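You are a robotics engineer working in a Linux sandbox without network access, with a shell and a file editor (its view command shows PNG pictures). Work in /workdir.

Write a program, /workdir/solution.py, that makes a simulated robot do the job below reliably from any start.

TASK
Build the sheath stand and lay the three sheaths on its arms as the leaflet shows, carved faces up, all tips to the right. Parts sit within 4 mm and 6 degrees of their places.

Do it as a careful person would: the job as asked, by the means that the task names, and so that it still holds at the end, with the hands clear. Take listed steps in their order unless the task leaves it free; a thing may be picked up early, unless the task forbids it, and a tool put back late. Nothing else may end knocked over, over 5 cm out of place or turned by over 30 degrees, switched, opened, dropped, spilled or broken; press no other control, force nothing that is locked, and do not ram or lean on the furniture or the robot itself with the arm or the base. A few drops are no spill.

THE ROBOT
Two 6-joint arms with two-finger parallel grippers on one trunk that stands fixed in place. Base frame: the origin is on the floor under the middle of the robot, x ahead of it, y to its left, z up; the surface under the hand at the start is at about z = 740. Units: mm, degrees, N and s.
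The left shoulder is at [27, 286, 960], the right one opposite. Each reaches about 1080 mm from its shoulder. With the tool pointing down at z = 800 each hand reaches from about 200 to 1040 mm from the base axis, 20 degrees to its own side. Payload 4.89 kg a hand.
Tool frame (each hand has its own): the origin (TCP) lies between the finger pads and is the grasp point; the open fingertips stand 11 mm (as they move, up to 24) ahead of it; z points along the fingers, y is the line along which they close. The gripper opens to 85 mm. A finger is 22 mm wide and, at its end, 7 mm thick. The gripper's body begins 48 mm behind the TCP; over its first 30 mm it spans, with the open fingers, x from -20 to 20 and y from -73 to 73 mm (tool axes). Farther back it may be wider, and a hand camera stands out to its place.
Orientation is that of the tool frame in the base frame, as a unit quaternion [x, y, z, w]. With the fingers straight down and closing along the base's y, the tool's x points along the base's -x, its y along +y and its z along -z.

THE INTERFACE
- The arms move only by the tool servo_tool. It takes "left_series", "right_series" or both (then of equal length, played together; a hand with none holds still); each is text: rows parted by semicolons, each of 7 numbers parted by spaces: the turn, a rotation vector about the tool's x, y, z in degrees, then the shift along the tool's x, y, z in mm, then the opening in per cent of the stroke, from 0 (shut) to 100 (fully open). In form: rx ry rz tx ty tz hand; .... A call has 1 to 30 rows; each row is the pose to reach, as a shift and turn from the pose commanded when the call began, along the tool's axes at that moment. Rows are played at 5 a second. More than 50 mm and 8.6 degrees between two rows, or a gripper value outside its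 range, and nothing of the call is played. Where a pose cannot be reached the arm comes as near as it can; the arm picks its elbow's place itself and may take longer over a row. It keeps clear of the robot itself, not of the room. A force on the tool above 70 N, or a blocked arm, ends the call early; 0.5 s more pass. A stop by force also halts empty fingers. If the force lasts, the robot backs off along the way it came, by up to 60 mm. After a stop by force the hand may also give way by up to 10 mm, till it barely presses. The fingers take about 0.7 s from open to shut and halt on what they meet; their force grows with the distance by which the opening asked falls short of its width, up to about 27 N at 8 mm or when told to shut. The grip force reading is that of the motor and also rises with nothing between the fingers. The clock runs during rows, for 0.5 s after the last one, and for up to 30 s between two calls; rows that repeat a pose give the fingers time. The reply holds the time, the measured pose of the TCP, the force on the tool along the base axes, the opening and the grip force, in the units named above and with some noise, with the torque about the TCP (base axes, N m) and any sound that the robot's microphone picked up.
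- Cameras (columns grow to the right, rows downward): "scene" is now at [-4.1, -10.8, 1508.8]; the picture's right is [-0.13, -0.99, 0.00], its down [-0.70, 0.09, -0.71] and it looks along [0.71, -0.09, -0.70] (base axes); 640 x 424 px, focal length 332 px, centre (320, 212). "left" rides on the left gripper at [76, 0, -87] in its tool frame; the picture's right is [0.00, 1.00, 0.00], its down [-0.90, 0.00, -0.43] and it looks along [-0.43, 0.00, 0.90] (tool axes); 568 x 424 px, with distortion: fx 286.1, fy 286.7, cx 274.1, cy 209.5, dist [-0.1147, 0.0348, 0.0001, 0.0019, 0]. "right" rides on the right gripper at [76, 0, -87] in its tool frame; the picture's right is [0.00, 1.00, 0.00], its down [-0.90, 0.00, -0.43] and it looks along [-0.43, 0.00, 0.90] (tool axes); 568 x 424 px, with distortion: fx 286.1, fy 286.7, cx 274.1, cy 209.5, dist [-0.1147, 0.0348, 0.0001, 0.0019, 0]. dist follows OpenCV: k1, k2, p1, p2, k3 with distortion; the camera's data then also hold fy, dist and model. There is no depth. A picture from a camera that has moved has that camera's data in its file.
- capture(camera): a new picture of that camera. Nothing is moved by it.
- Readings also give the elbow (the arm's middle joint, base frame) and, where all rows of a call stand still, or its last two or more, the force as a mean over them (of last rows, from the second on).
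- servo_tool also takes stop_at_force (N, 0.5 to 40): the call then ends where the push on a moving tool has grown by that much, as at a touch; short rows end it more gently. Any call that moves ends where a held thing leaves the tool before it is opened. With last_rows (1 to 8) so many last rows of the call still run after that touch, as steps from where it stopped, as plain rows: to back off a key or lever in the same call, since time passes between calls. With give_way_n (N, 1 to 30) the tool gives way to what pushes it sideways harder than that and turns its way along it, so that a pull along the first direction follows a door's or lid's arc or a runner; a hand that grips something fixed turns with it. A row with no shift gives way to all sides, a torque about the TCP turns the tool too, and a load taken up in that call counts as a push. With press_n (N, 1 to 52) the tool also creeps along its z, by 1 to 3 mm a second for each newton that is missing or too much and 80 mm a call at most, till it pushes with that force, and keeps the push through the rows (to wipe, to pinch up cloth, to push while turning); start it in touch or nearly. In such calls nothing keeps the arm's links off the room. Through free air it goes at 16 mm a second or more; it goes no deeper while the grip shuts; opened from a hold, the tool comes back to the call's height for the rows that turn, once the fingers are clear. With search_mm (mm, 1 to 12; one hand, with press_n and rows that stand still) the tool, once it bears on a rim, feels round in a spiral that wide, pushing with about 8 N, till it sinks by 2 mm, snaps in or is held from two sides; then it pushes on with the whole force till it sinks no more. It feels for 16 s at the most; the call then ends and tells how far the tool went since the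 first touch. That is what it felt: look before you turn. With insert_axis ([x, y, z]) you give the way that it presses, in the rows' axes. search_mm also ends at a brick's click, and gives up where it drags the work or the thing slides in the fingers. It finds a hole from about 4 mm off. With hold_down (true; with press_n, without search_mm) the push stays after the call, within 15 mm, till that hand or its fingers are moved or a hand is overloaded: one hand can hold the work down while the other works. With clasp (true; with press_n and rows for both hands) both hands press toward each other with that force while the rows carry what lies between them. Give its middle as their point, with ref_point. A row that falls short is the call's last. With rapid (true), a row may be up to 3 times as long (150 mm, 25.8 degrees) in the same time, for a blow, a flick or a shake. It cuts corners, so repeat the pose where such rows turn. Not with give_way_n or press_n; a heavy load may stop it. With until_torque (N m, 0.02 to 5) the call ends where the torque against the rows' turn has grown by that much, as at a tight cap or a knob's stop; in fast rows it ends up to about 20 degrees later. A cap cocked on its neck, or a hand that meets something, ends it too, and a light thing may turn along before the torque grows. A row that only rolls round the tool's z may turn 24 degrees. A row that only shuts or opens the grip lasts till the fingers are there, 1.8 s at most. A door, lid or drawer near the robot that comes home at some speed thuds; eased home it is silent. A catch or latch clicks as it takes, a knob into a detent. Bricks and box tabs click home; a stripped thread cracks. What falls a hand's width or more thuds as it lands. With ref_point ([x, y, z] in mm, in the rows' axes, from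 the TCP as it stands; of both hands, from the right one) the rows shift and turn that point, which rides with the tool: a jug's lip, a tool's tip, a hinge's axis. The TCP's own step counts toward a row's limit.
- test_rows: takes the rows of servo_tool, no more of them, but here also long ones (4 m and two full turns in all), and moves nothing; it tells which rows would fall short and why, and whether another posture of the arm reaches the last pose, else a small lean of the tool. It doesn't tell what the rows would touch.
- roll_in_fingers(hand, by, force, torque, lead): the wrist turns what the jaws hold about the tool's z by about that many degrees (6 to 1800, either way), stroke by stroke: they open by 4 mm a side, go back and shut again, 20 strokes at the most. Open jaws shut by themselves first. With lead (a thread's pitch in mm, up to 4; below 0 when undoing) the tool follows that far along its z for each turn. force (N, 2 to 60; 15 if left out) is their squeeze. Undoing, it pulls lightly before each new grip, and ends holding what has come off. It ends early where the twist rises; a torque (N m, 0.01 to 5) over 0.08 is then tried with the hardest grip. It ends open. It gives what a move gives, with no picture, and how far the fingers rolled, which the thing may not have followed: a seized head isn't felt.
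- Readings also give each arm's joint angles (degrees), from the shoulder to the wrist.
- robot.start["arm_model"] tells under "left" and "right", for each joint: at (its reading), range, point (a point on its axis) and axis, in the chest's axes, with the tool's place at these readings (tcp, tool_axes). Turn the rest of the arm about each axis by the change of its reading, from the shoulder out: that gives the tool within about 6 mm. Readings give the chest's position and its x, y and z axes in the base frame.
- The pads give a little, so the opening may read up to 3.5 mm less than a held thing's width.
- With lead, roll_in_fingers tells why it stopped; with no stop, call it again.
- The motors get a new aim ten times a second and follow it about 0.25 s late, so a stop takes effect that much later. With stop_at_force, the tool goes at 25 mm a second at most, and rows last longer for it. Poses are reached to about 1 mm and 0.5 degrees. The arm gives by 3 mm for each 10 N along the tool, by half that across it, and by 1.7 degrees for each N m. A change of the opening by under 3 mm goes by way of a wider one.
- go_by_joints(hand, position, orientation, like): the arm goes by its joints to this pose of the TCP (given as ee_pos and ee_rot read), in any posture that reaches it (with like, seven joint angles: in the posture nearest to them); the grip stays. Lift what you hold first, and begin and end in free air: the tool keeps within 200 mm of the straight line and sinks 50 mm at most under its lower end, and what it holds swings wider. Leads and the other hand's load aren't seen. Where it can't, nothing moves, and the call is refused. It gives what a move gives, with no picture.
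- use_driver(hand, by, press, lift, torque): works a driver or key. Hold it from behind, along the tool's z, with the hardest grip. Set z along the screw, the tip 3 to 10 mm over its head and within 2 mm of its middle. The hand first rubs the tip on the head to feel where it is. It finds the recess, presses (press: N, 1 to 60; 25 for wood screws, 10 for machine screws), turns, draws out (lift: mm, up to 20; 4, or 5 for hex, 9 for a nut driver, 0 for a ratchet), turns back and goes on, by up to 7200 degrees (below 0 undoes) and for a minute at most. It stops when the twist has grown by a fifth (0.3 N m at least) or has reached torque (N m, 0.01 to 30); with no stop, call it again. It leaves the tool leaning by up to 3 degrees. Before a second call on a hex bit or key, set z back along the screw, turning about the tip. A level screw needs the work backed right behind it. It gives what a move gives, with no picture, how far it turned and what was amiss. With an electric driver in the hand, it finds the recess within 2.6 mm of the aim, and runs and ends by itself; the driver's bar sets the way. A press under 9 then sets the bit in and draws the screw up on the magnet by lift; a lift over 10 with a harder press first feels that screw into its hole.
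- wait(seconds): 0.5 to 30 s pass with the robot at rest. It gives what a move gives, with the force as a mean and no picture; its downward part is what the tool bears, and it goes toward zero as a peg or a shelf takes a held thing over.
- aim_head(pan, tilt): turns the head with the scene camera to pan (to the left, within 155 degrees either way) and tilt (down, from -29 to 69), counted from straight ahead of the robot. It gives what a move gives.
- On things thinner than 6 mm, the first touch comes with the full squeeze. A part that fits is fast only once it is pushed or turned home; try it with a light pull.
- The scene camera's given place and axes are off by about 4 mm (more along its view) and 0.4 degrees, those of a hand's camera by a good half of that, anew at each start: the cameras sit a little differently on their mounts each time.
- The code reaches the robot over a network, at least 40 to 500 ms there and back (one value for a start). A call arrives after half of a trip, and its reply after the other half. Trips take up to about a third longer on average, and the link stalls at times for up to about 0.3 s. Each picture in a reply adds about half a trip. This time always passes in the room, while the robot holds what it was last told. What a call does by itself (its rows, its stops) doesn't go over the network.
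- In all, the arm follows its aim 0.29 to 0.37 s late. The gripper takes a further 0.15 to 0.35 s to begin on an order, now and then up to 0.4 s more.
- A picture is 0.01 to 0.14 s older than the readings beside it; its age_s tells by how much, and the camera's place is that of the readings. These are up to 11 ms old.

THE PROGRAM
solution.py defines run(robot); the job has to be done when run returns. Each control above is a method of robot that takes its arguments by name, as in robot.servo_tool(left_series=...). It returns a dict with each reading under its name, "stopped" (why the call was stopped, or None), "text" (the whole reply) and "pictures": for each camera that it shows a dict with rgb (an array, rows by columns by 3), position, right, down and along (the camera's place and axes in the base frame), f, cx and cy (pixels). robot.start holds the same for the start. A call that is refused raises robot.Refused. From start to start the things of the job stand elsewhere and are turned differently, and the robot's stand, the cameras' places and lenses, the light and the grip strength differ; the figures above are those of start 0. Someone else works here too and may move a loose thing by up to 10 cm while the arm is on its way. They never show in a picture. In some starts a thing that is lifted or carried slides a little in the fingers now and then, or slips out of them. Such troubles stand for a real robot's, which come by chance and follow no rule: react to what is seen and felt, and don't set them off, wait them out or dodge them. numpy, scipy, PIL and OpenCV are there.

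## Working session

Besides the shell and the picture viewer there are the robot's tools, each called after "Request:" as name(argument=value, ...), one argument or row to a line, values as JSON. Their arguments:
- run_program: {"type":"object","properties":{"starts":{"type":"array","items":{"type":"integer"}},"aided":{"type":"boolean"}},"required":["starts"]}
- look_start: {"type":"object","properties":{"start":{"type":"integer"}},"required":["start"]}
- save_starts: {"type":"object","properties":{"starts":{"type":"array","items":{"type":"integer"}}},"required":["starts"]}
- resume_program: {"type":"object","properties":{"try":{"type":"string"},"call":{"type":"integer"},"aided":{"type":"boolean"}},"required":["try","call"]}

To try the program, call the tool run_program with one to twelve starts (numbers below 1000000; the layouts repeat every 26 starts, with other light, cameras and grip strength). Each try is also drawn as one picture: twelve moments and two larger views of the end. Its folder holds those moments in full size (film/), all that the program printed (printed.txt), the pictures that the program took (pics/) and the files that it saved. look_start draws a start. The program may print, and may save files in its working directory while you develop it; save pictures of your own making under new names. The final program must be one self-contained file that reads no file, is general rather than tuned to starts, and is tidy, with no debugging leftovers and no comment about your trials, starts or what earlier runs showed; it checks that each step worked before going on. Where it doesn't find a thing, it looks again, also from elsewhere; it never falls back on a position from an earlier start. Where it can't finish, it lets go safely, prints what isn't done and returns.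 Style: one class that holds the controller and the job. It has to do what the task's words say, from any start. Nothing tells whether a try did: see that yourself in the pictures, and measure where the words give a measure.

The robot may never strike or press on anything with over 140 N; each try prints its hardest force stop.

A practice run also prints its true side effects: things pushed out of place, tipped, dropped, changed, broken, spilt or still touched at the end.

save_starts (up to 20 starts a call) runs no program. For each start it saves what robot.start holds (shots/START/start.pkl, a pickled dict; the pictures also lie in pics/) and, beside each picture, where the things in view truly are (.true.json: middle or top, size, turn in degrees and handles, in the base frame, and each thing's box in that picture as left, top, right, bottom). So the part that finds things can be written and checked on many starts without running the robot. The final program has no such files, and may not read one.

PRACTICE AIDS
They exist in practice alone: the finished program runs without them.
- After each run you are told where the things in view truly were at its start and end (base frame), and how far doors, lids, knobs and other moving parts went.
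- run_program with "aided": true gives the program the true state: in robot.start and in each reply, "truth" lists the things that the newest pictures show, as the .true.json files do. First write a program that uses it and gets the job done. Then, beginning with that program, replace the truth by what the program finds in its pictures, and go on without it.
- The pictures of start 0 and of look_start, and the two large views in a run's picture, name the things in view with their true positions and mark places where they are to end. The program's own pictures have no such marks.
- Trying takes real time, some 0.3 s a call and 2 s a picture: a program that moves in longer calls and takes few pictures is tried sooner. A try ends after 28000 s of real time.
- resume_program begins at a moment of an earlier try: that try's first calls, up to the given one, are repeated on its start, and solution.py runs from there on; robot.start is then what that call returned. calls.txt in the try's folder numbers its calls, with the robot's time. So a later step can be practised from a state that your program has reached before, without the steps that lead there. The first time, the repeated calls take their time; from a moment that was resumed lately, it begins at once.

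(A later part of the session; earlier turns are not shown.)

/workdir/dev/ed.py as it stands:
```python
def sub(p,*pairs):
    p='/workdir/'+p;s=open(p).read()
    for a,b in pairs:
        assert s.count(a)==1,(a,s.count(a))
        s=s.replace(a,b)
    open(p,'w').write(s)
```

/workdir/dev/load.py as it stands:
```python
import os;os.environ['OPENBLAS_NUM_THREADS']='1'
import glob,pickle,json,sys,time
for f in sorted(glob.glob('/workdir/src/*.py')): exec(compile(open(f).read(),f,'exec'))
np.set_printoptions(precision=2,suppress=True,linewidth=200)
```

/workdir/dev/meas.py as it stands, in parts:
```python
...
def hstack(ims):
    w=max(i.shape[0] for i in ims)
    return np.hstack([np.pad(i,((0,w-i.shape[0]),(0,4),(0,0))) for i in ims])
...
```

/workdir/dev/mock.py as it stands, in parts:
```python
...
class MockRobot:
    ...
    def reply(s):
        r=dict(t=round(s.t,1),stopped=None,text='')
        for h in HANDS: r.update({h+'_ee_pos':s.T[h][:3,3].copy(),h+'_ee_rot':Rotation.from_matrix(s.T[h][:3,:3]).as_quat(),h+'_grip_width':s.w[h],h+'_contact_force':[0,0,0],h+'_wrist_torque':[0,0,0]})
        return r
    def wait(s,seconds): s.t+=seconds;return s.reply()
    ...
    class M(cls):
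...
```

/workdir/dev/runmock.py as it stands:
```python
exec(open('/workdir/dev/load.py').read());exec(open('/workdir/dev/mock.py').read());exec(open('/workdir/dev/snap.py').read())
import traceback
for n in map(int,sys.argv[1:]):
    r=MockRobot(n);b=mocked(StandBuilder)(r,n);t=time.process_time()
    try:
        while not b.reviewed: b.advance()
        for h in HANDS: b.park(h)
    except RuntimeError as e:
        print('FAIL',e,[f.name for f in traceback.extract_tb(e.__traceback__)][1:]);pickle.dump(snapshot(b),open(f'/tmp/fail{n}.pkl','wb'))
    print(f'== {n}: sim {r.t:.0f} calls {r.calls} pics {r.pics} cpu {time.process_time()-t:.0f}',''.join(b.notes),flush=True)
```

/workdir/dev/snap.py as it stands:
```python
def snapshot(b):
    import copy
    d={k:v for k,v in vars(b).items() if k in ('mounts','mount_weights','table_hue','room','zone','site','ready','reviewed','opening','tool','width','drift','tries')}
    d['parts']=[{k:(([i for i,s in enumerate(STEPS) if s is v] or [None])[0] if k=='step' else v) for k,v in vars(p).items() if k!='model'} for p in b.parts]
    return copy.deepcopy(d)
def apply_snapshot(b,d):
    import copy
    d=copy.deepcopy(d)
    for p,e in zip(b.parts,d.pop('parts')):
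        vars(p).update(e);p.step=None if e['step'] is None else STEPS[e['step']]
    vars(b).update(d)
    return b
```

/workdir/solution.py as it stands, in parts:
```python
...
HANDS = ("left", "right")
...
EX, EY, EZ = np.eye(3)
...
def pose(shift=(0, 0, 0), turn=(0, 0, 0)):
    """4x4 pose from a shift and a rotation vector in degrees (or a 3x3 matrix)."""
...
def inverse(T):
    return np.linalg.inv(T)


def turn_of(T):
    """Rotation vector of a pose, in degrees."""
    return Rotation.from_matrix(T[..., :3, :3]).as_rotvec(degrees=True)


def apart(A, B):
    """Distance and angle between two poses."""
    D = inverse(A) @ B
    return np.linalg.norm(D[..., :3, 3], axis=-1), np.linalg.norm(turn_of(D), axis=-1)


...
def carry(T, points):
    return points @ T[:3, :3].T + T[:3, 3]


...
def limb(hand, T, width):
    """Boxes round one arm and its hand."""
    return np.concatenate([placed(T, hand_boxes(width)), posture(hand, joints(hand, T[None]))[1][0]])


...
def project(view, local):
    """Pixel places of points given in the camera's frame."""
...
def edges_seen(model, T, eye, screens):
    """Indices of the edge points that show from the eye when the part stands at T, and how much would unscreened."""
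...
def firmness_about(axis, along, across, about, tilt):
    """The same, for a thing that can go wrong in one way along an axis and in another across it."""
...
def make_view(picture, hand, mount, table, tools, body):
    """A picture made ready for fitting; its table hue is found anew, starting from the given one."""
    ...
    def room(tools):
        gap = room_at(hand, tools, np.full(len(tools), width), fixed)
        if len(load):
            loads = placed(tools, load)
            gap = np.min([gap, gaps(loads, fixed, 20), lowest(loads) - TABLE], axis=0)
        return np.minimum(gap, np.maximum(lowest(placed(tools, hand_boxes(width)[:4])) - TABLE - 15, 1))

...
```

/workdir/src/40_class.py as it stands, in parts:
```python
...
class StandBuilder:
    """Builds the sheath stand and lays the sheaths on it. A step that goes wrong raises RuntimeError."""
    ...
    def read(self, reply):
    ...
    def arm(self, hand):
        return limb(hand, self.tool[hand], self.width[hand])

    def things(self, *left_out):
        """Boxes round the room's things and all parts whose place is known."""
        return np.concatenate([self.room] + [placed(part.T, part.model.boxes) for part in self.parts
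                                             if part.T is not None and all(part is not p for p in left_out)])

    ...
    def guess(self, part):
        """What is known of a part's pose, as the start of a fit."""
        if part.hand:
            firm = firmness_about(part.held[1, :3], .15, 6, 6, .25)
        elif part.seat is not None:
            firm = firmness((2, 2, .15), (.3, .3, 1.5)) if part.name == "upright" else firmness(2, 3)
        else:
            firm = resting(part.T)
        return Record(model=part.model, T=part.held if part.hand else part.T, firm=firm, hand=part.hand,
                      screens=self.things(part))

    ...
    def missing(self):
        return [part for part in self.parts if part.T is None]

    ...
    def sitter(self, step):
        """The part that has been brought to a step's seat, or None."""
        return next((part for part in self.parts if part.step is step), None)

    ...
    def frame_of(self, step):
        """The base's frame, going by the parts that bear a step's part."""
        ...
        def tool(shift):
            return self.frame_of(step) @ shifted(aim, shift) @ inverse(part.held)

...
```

```bash
cd /workdir && cat > dev/dbg.py <<'EOF'

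import pickle,time,traceback
def say(*a): print(*a,flush=True)
np.set_printoptions(precision=2,suppress=True,linewidth=250)
_fit=fit
LAST=Record(guesses=[])
def fit(guesses,*a,**k):
    r=_fit(guesses,*a,**k);LAST.guesses=guesses;return r
def scores(): return ' '.join(f'{g.score:.2f}/{g.sight:.1f}' for g in LAST.guesses[:16])
class Tap:
    def __init__(s,robot): s.r=robot;s.start=robot.start;s.Refused=robot.Refused;s.n=0;s.last=None
    def __getattr__(s,name):
        def call(**k):
            s.n+=1;r=getattr(s.r,name)(**k)
            if name=='capture': s.last=r
            return r
        return call
class Dbg(StandBuilder):
    def __init__(s,robot):
        s.truth=[];s.k=0;super().__init__(Tap(robot))
    def at(s): return f"[{s.reply['t']:.0f}s c{s.robot.n} v{s.k} cpu{time.process_time():.0f}]"
    def view(s,hand):
        v=super().view(hand);r=s.robot.last;s.truth=r.get('truth') or [];s.k+=1
        pickle.dump(dict(picture=r['pictures'][hand],hand=hand,truth=r.get('truth'),t=s.reply['t'],snap=snapshot(s),call=s.robot.n),open('log.pkl','ab'))
        return v
    def advance(s):
        pickle.dump(dict(call=s.robot.n,snap=snapshot(s),v=s.k),open('marks.pkl','ab'))
        try: super().advance()
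        except (RuntimeError,s.robot.Refused) as e:
            say('!!!',s.at(),e,[f.name for f in traceback.extract_tb(e.__traceback__)][1:],scores());raise
    def survey(s):
        super().survey();say('survey',s.at(),'missing',[p.name for p in s.missing()],'mounts',*[np.r_[M[:3,3],turn_of(M)] for M in s.mounts.values()],'leaflet',s.room[0][:,3])
    def mount(s,step):
        say('MOUNT',step.name,step.seat[:3,3],s.at());super().mount(step)
    def set_down(s,part,goals):
        say('SET DOWN',part.name,s.at());super().set_down(part,goals)
        if part.T is not None: say('   down at',part.T[:3,3],turn_of(part.T),scores());s.tell(part)
    def close_on(s,hand,part,place,grip,width):
        say('  close',hand,part.name,s.at(),'grip',grip[:3,3],grip[:3,2],grip[:3,1],scores());s.tell(part)
        super().close_on(hand,part,place,grip,width);say('     width',s.width[hand],'want',round(width,1),'F',s.reply[hand+'_contact_force'])
    def push(s,hand,shift,force,mm=1.5):
        a=s.tool[hand];r=super().push(hand,shift,force,mm)
        if r or np.linalg.norm(shift)<26: say('     push',round(np.linalg.norm(shift),1),'went',round(apart(a,s.tool[hand])[0],1),'STOP' if r else '','F',s.reply[hand+'_contact_force'])
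        return r
    def check_hold(s,part,views):
        a=part.held;r=super().check_hold(part,views);say('     hold',f'{r:.2f}','moved',(inverse(a)@part.held)[:3,3],turn_of(inverse(a)@part.held));return r
    def align(s,part,step):
        super().align(part,step);D=inverse(s.frame_of(step)@step.seat)@part.T
        say('   align',s.at(),scores(),'part',D[:3,3],turn_of(D));s.tell(part)
    def inspect(s,steps,views):
        super().inspect(steps,views);say('   inspect',s.at(),scores())
        for st in steps:
            p=s.sitter(st)
            if p: say('     ',p.name,p.sits,getattr(p,'miss',np.zeros(0)).ravel(),turn_of(inverse(s.base.T@p.seat)@p.T));s.tell(p,True)
    def lose(s,part):
        say('   LOST',part.name,s.at(),scores());super().lose(part)
    def tell(s,part,seat=False):
        near=[t for t in s.truth if part.name.split()[0] in t['name'].split() and np.linalg.norm(part.T[:3,3]-t['centre'])<25]
        for t in sorted(near,key=lambda t:np.linalg.norm(part.T[:3,3]-t['centre']))[:1]:
            extra=[]
            for b in s.truth:
                if seat and b['name']=='stand base': extra=['true off seat',carry(inverse(pose(b['centre'],EZ*b['yaw'])),np.array(t['centre'],float))-part.seat[:3,3],'dyaw',t['yaw']-b['yaw']]
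            say('        truth-mine',t['centre']-part.T[:3,3],'tilt',t['tilt'],*extra)
def records(path):
    L=[]
    with open(path,'rb') as h:
        while True:
            try: L.append(pickle.load(h))
            except EOFError: return L
def restore(robot,run,call):
    import glob
    d=sorted(glob.glob(f'/workdir/runs/{run}*'))[-1]
    m=[m for m in records(d+'/marks.pkl') if m['call']==call][-1];e=records(d+'/log.pkl')[0]
    if 'left_ee_pos' not in robot.start: robot.start=robot.wait(seconds=.5)
    b=apply_snapshot(Dbg(robot),m['snap']);b.read(robot.start);b.robot.n=call
    b.lens=make_view(e['picture'],e['hand'],np.eye(4),None,b.tool,b.arm('left'))
    return b
def run(robot): Dbg(robot).run()
EOF
cat > build.sh <<'EOF'
#!/bin/sh
# ./build.sh            final file;  ./build.sh dbg [extra.py]   with logging
cd /workdir; cat src/*.py > solution.py
[ "$1" = dbg ] && cat dev/snap.py dev/dbg.py $2 >> solution.py
python3 -m py_compile solution.py && rm -rf __pycache__
EOF
chmod +x build.sh
cat > dev/logs.py <<'EOF'
exec(open('/workdir/dev/load.py').read());exec(open('/workdir/dev/snap.py').read())
def load(run,name='log'):
    f=sorted(glob.glob(f'/workdir/runs/{run}*/{name}.pkl'))[-1];L=[]
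    with open(f,'rb') as h:
        while True:
            try: x=pickle.load(h)
            except EOFError: break
            L+=x if isinstance(x,list) else [x]
    return L
def V(e,mount=None):
    s=e['snap'];h=e['hand']
    return make_view(e['picture'],h,s['mounts'][h] if mount is None else mount,s['table_hue'][h],s['tool'],np.concatenate([limb(k,s['tool'][k],s['width'][k]) for k in HANDS]))
class Fake:
    def __init__(s,snap):
        s.start={}
        for h in HANDS: s.start.update({h+'_ee_pos':snap['tool'][h][:3,3],h+'_ee_rot':Rotation.from_matrix(snap['tool'][h][:3,:3]).as_quat(),h+'_grip_width':snap['width'][h],h+'_contact_force':[0,0,0]})
def state(e): return apply_snapshot(StandBuilder(Fake(e['snap'])),e['snap'])
EOF
cat >> dev/logs.py <<'EOF'
def draw(v,items,scale=2,gain=1.2,crop=None):
    im=cv2.resize(np.clip(v.rgb[:,:,::-1]*gain,0,255).astype('u1'),None,fx=scale,fy=scale,interpolation=cv2.INTER_CUBIC)
    for model,T,screens in items:
        i=edges_seen(model,T,v.T[:3,3],np.concatenate([screens,v.body]))[0]
        if not len(i): continue
        for p in (project(v,carry(inverse(v.T)@T,model.points[i]))+.5)*scale-.5:
            if np.abs(p).max()<9999: cv2.circle(im,(int(round(p[0])),int(round(p[1]))),0 if scale<2 else 1,(0,255,0),-1)
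    return im
def show(b,v,**k): return draw(v,[(p.model,p.T,b.things(p)) for p in b.parts if p.T is not None],**k)
def sheet(ims,n,name='a'):
    ims=list(ims)
    while len(ims)%n: ims.append(ims[0]*0)
    cv2.imwrite(f'/workdir/v/{name}.png',np.vstack([np.hstack(ims[i:i+n]) for i in range(0,len(ims),n)]))
def lines(v,segs,at,half=55,scale=9,gain=1.1):
    im=cv2.resize(np.clip((v.rgb[:,:,::-1]/255.)**.6*255*gain,0,255).astype('u1'),None,fx=scale,fy=scale,interpolation=cv2.INTER_CUBIC)
    for T,a,b in segs:
        Q=carry(inverse(v.T)@T,np.linspace(a,b,8))
        if Q[:,2].min()<10: continue
        P=(project(v,Q)+.5)*scale-.5
        cv2.polylines(im,[np.round(P*8).astype(np.int32)],False,(0,255,0),1,cv2.LINE_AA,3)
    c=np.clip(project(v,carry(inverse(v.T),at)),half,np.array([568,424])-half).astype(int)
    return im[(c[1]-half)*scale:(c[1]+half)*scale,(c[0]-half)*scale:(c[0]+half)*scale]
def segs_of(v,model,T,screens):
    i=edges_seen(model,T,v.T[:3,3],np.concatenate([screens,v.body]))[0]
    return [(T,model.points[k]-model.along[k]*.6,model.points[k]+model.along[k]*.6) for k in i]
EOF
cat > /tmp/p.py <<'EOF'
exec(open('/workdir/dev/ed.py').read())
sub('src/40_class.py',("""            firm = firmness_about(part.held[1, :3], .15, 6, 6, .25)
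""","""            firm = firmness_about(part.held[1, :3], .15, 6, 1.5 if part.name == "finial" else 6, .25)
"""))
EOF
python3 /tmp/p.py; ./build.sh dbg; (python3 dev/runmock.py 0 1 4 6 11 12 14 15 16 17 18 19 20 21 22 23 24 25 > /tmp/m0.txt 2>&1 &)
```

```text
(no output)
```

Request:
run_program(
  starts=[2],
  aided=true,
)

```text
start 2: the program ran to its end; ended at 1482 s after 716 calls; force stops 0; side effects: none; picture: runs/015_start2/film.png
truly, at the start (base frame, mm): stand base middle [896.0, -27.0, 754.0], turned -93.0 degrees; stand upright middle [739.0, 219.0, 750.0], turned 97.0 degrees; brass finial middle [1004.0, 246.0, 755.0], turned 167.0 degrees; stand arm middle [646.0, 144.0, 751.0], turned -73.0 degrees; stand arm middle [760.0, 131.0, 751.0], turned -100.0 degrees; stand arm middle [759.0, 74.0, 751.0], turned -105.0 degrees; stand upright middle [755.0, 344.0, 750.0], turned 100.0 degrees; brass finial middle [940.0, 220.0, 755.0], turned 13.0 degrees; stand arm middle [712.0, 9.0, 751.0], turned -69.0 degrees; stand arm middle [745.0, -85.0, 751.0], turned -79.0 degrees; stand arm middle [720.0, -156.0, 751.0], turned 63.0 degrees; stand rail middle [720.0, 494.0, 753.0], turned -37.0 degrees; dark finished sheath middle [951.0, -389.0, 750.0], turned -3.0 degrees; red finished sheath middle [761.0, -226.0, 750.0], turned -176.0 degrees; pale finished sheath middle [855.0, -316.0, 750.0], turned 180.0 degrees
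truly, at the end (base frame, mm): stand base middle [877.0, -31.0, 754.0], turned -90.0 degrees; stand upright middle [905.0, 44.0, 861.0], turned -90.0 degrees; brass finial middle [893.0, -105.0, 978.0], turned 161.0 degrees; stand arm middle [856.0, 44.0, 928.0], turned -89.0 degrees; stand arm middle [855.0, 44.0, 818.0], turned -90.0 degrees; stand arm middle [857.0, -106.0, 873.0], turned -89.0 degrees; stand upright middle [906.0, -106.0, 861.0], turned -89.0 degrees; brass finial middle [893.0, 45.0, 978.0], turned 8.0 degrees; stand arm middle [856.0, 44.0, 873.0], turned -90.0 degrees; stand arm middle [856.0, -106.0, 818.0], turned -90.0 degrees; stand arm middle [857.0, -106.0, 928.0], turned -89.0 degrees; stand rail middle [919.0, -31.0, 950.0], turned 90.0 degrees; dark finished sheath middle [848.0, -32.0, 828.0], turned -91.0 degrees; red finished sheath middle [849.0, -30.0, 883.0], turned -91.0 degrees; pale finished sheath middle [847.0, -32.0, 938.0], turned -92.0 degrees
 cpu192] no way to take the red sheath again ['advance', 'mount', 'mount', 'regrip'] 0.70/0.1 0.67/0.3 0.74/0.6 0.61/0.4 0.62/0.4 0.58/0.4 0.73/0.4 0.52/0.4 0.55/0.5 0.63/1.0 0.60/0.8 0.35/0.8 0.67/0.9 0.59/0.9
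Trouble: no way to take the red sheath again
MOUNT red sheath [  0.  -26.  130.6] [1193s c554 v161 cpu193]
!!! [1193s c554 v161 cpu194] no way to take the red sheath again ['advance', 'mount', 'mount', 'regrip'] 0.67/0.6
Trouble: no way to take the red sheath again
MOUNT red sheath [  0.  -26.  130.6] [1221s c570 v167 cpu195]
!!! [1221s c570 v167 cpu195] no way to take the red sheath again ['advance', 'mount', 'mount', 'regrip'] 0.68/0.6
Trouble: no way to take the red sheath again
MOUNT red sheath [  0.  -26.  130.6] [1249s c586 v173 cpu196]
!!! [1249s c586 v173 cpu196] no way to take the red sheath again ['advance', 'mount', 'mount', 'regrip'] 0.69/0.6
Trouble: no way to take the red sheath again
MOUNT red sheath [  0.  -26.  130.6] [1278s c602 v179 cpu198]
!!! [1278s c602 v179 cpu198] no way to take the red sheath again ['advance', 'mount', 'mount', 'regrip'] 0.67/0.6
Trouble: no way to take the red sheath again
MOUNT red sheath [  0.  -26.  130.6] [1306s c618 v185 cpu199]
!!! [1306s c618 v185 cpu199] no way to take the red sheath again ['advance', 'mount', 'mount', 'regrip'] 0.68/0.6
Trouble: no way to take the red sheath again
MOUNT red sheath [  0.  -26.  130.6] [1334s c634 v191 cpu200]
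!!! [1334s c634 v191 cpu200] no way to take the red sheath again ['advance', 'mount', 'mount', 'regrip'] 0.70/0.6
Trouble: no way to take the red sheath again
MOUNT red sheath [  0.  -26.  130.6] [1362s c650 v197 cpu202]
!!! [1362s c650 v197 cpu202] no way to take the red sheath again ['advance', 'mount', 'mount', 'regrip'] 0.67/0.6
Trouble: no way to take the red sheath again
MOUNT red sheath [  0.  -26.  130.6] [1390s c666 v203 cpu203]
!!! [1390s c666 v203 cpu203] no way to take the red sheath again ['advance', 'mount', 'mount', 'regrip'] 0.69/0.6
Trouble: no way to take the red sheath again
MOUNT red sheath [  0.  -26.  130.6] [1418s c682 v209 cpu204]
!!! [1418s c682 v209 cpu204] no way to take the red sheath again ['advance', 'mount', 'mount', 'regrip'] 0.68/0.6
Trouble: no way to take the red sheath again
MOUNT red sheath [  0.  -26.  130.6] [1446s c698 v215 cpu205]
!!! [1446s c698 v215 cpu206] no way to take the red sheath again ['advance', 'mount', 'mount', 'regrip'] 0.67/0.6
Trouble: no way to take the red sheath again
Not done: red sheath, pale sheath
```

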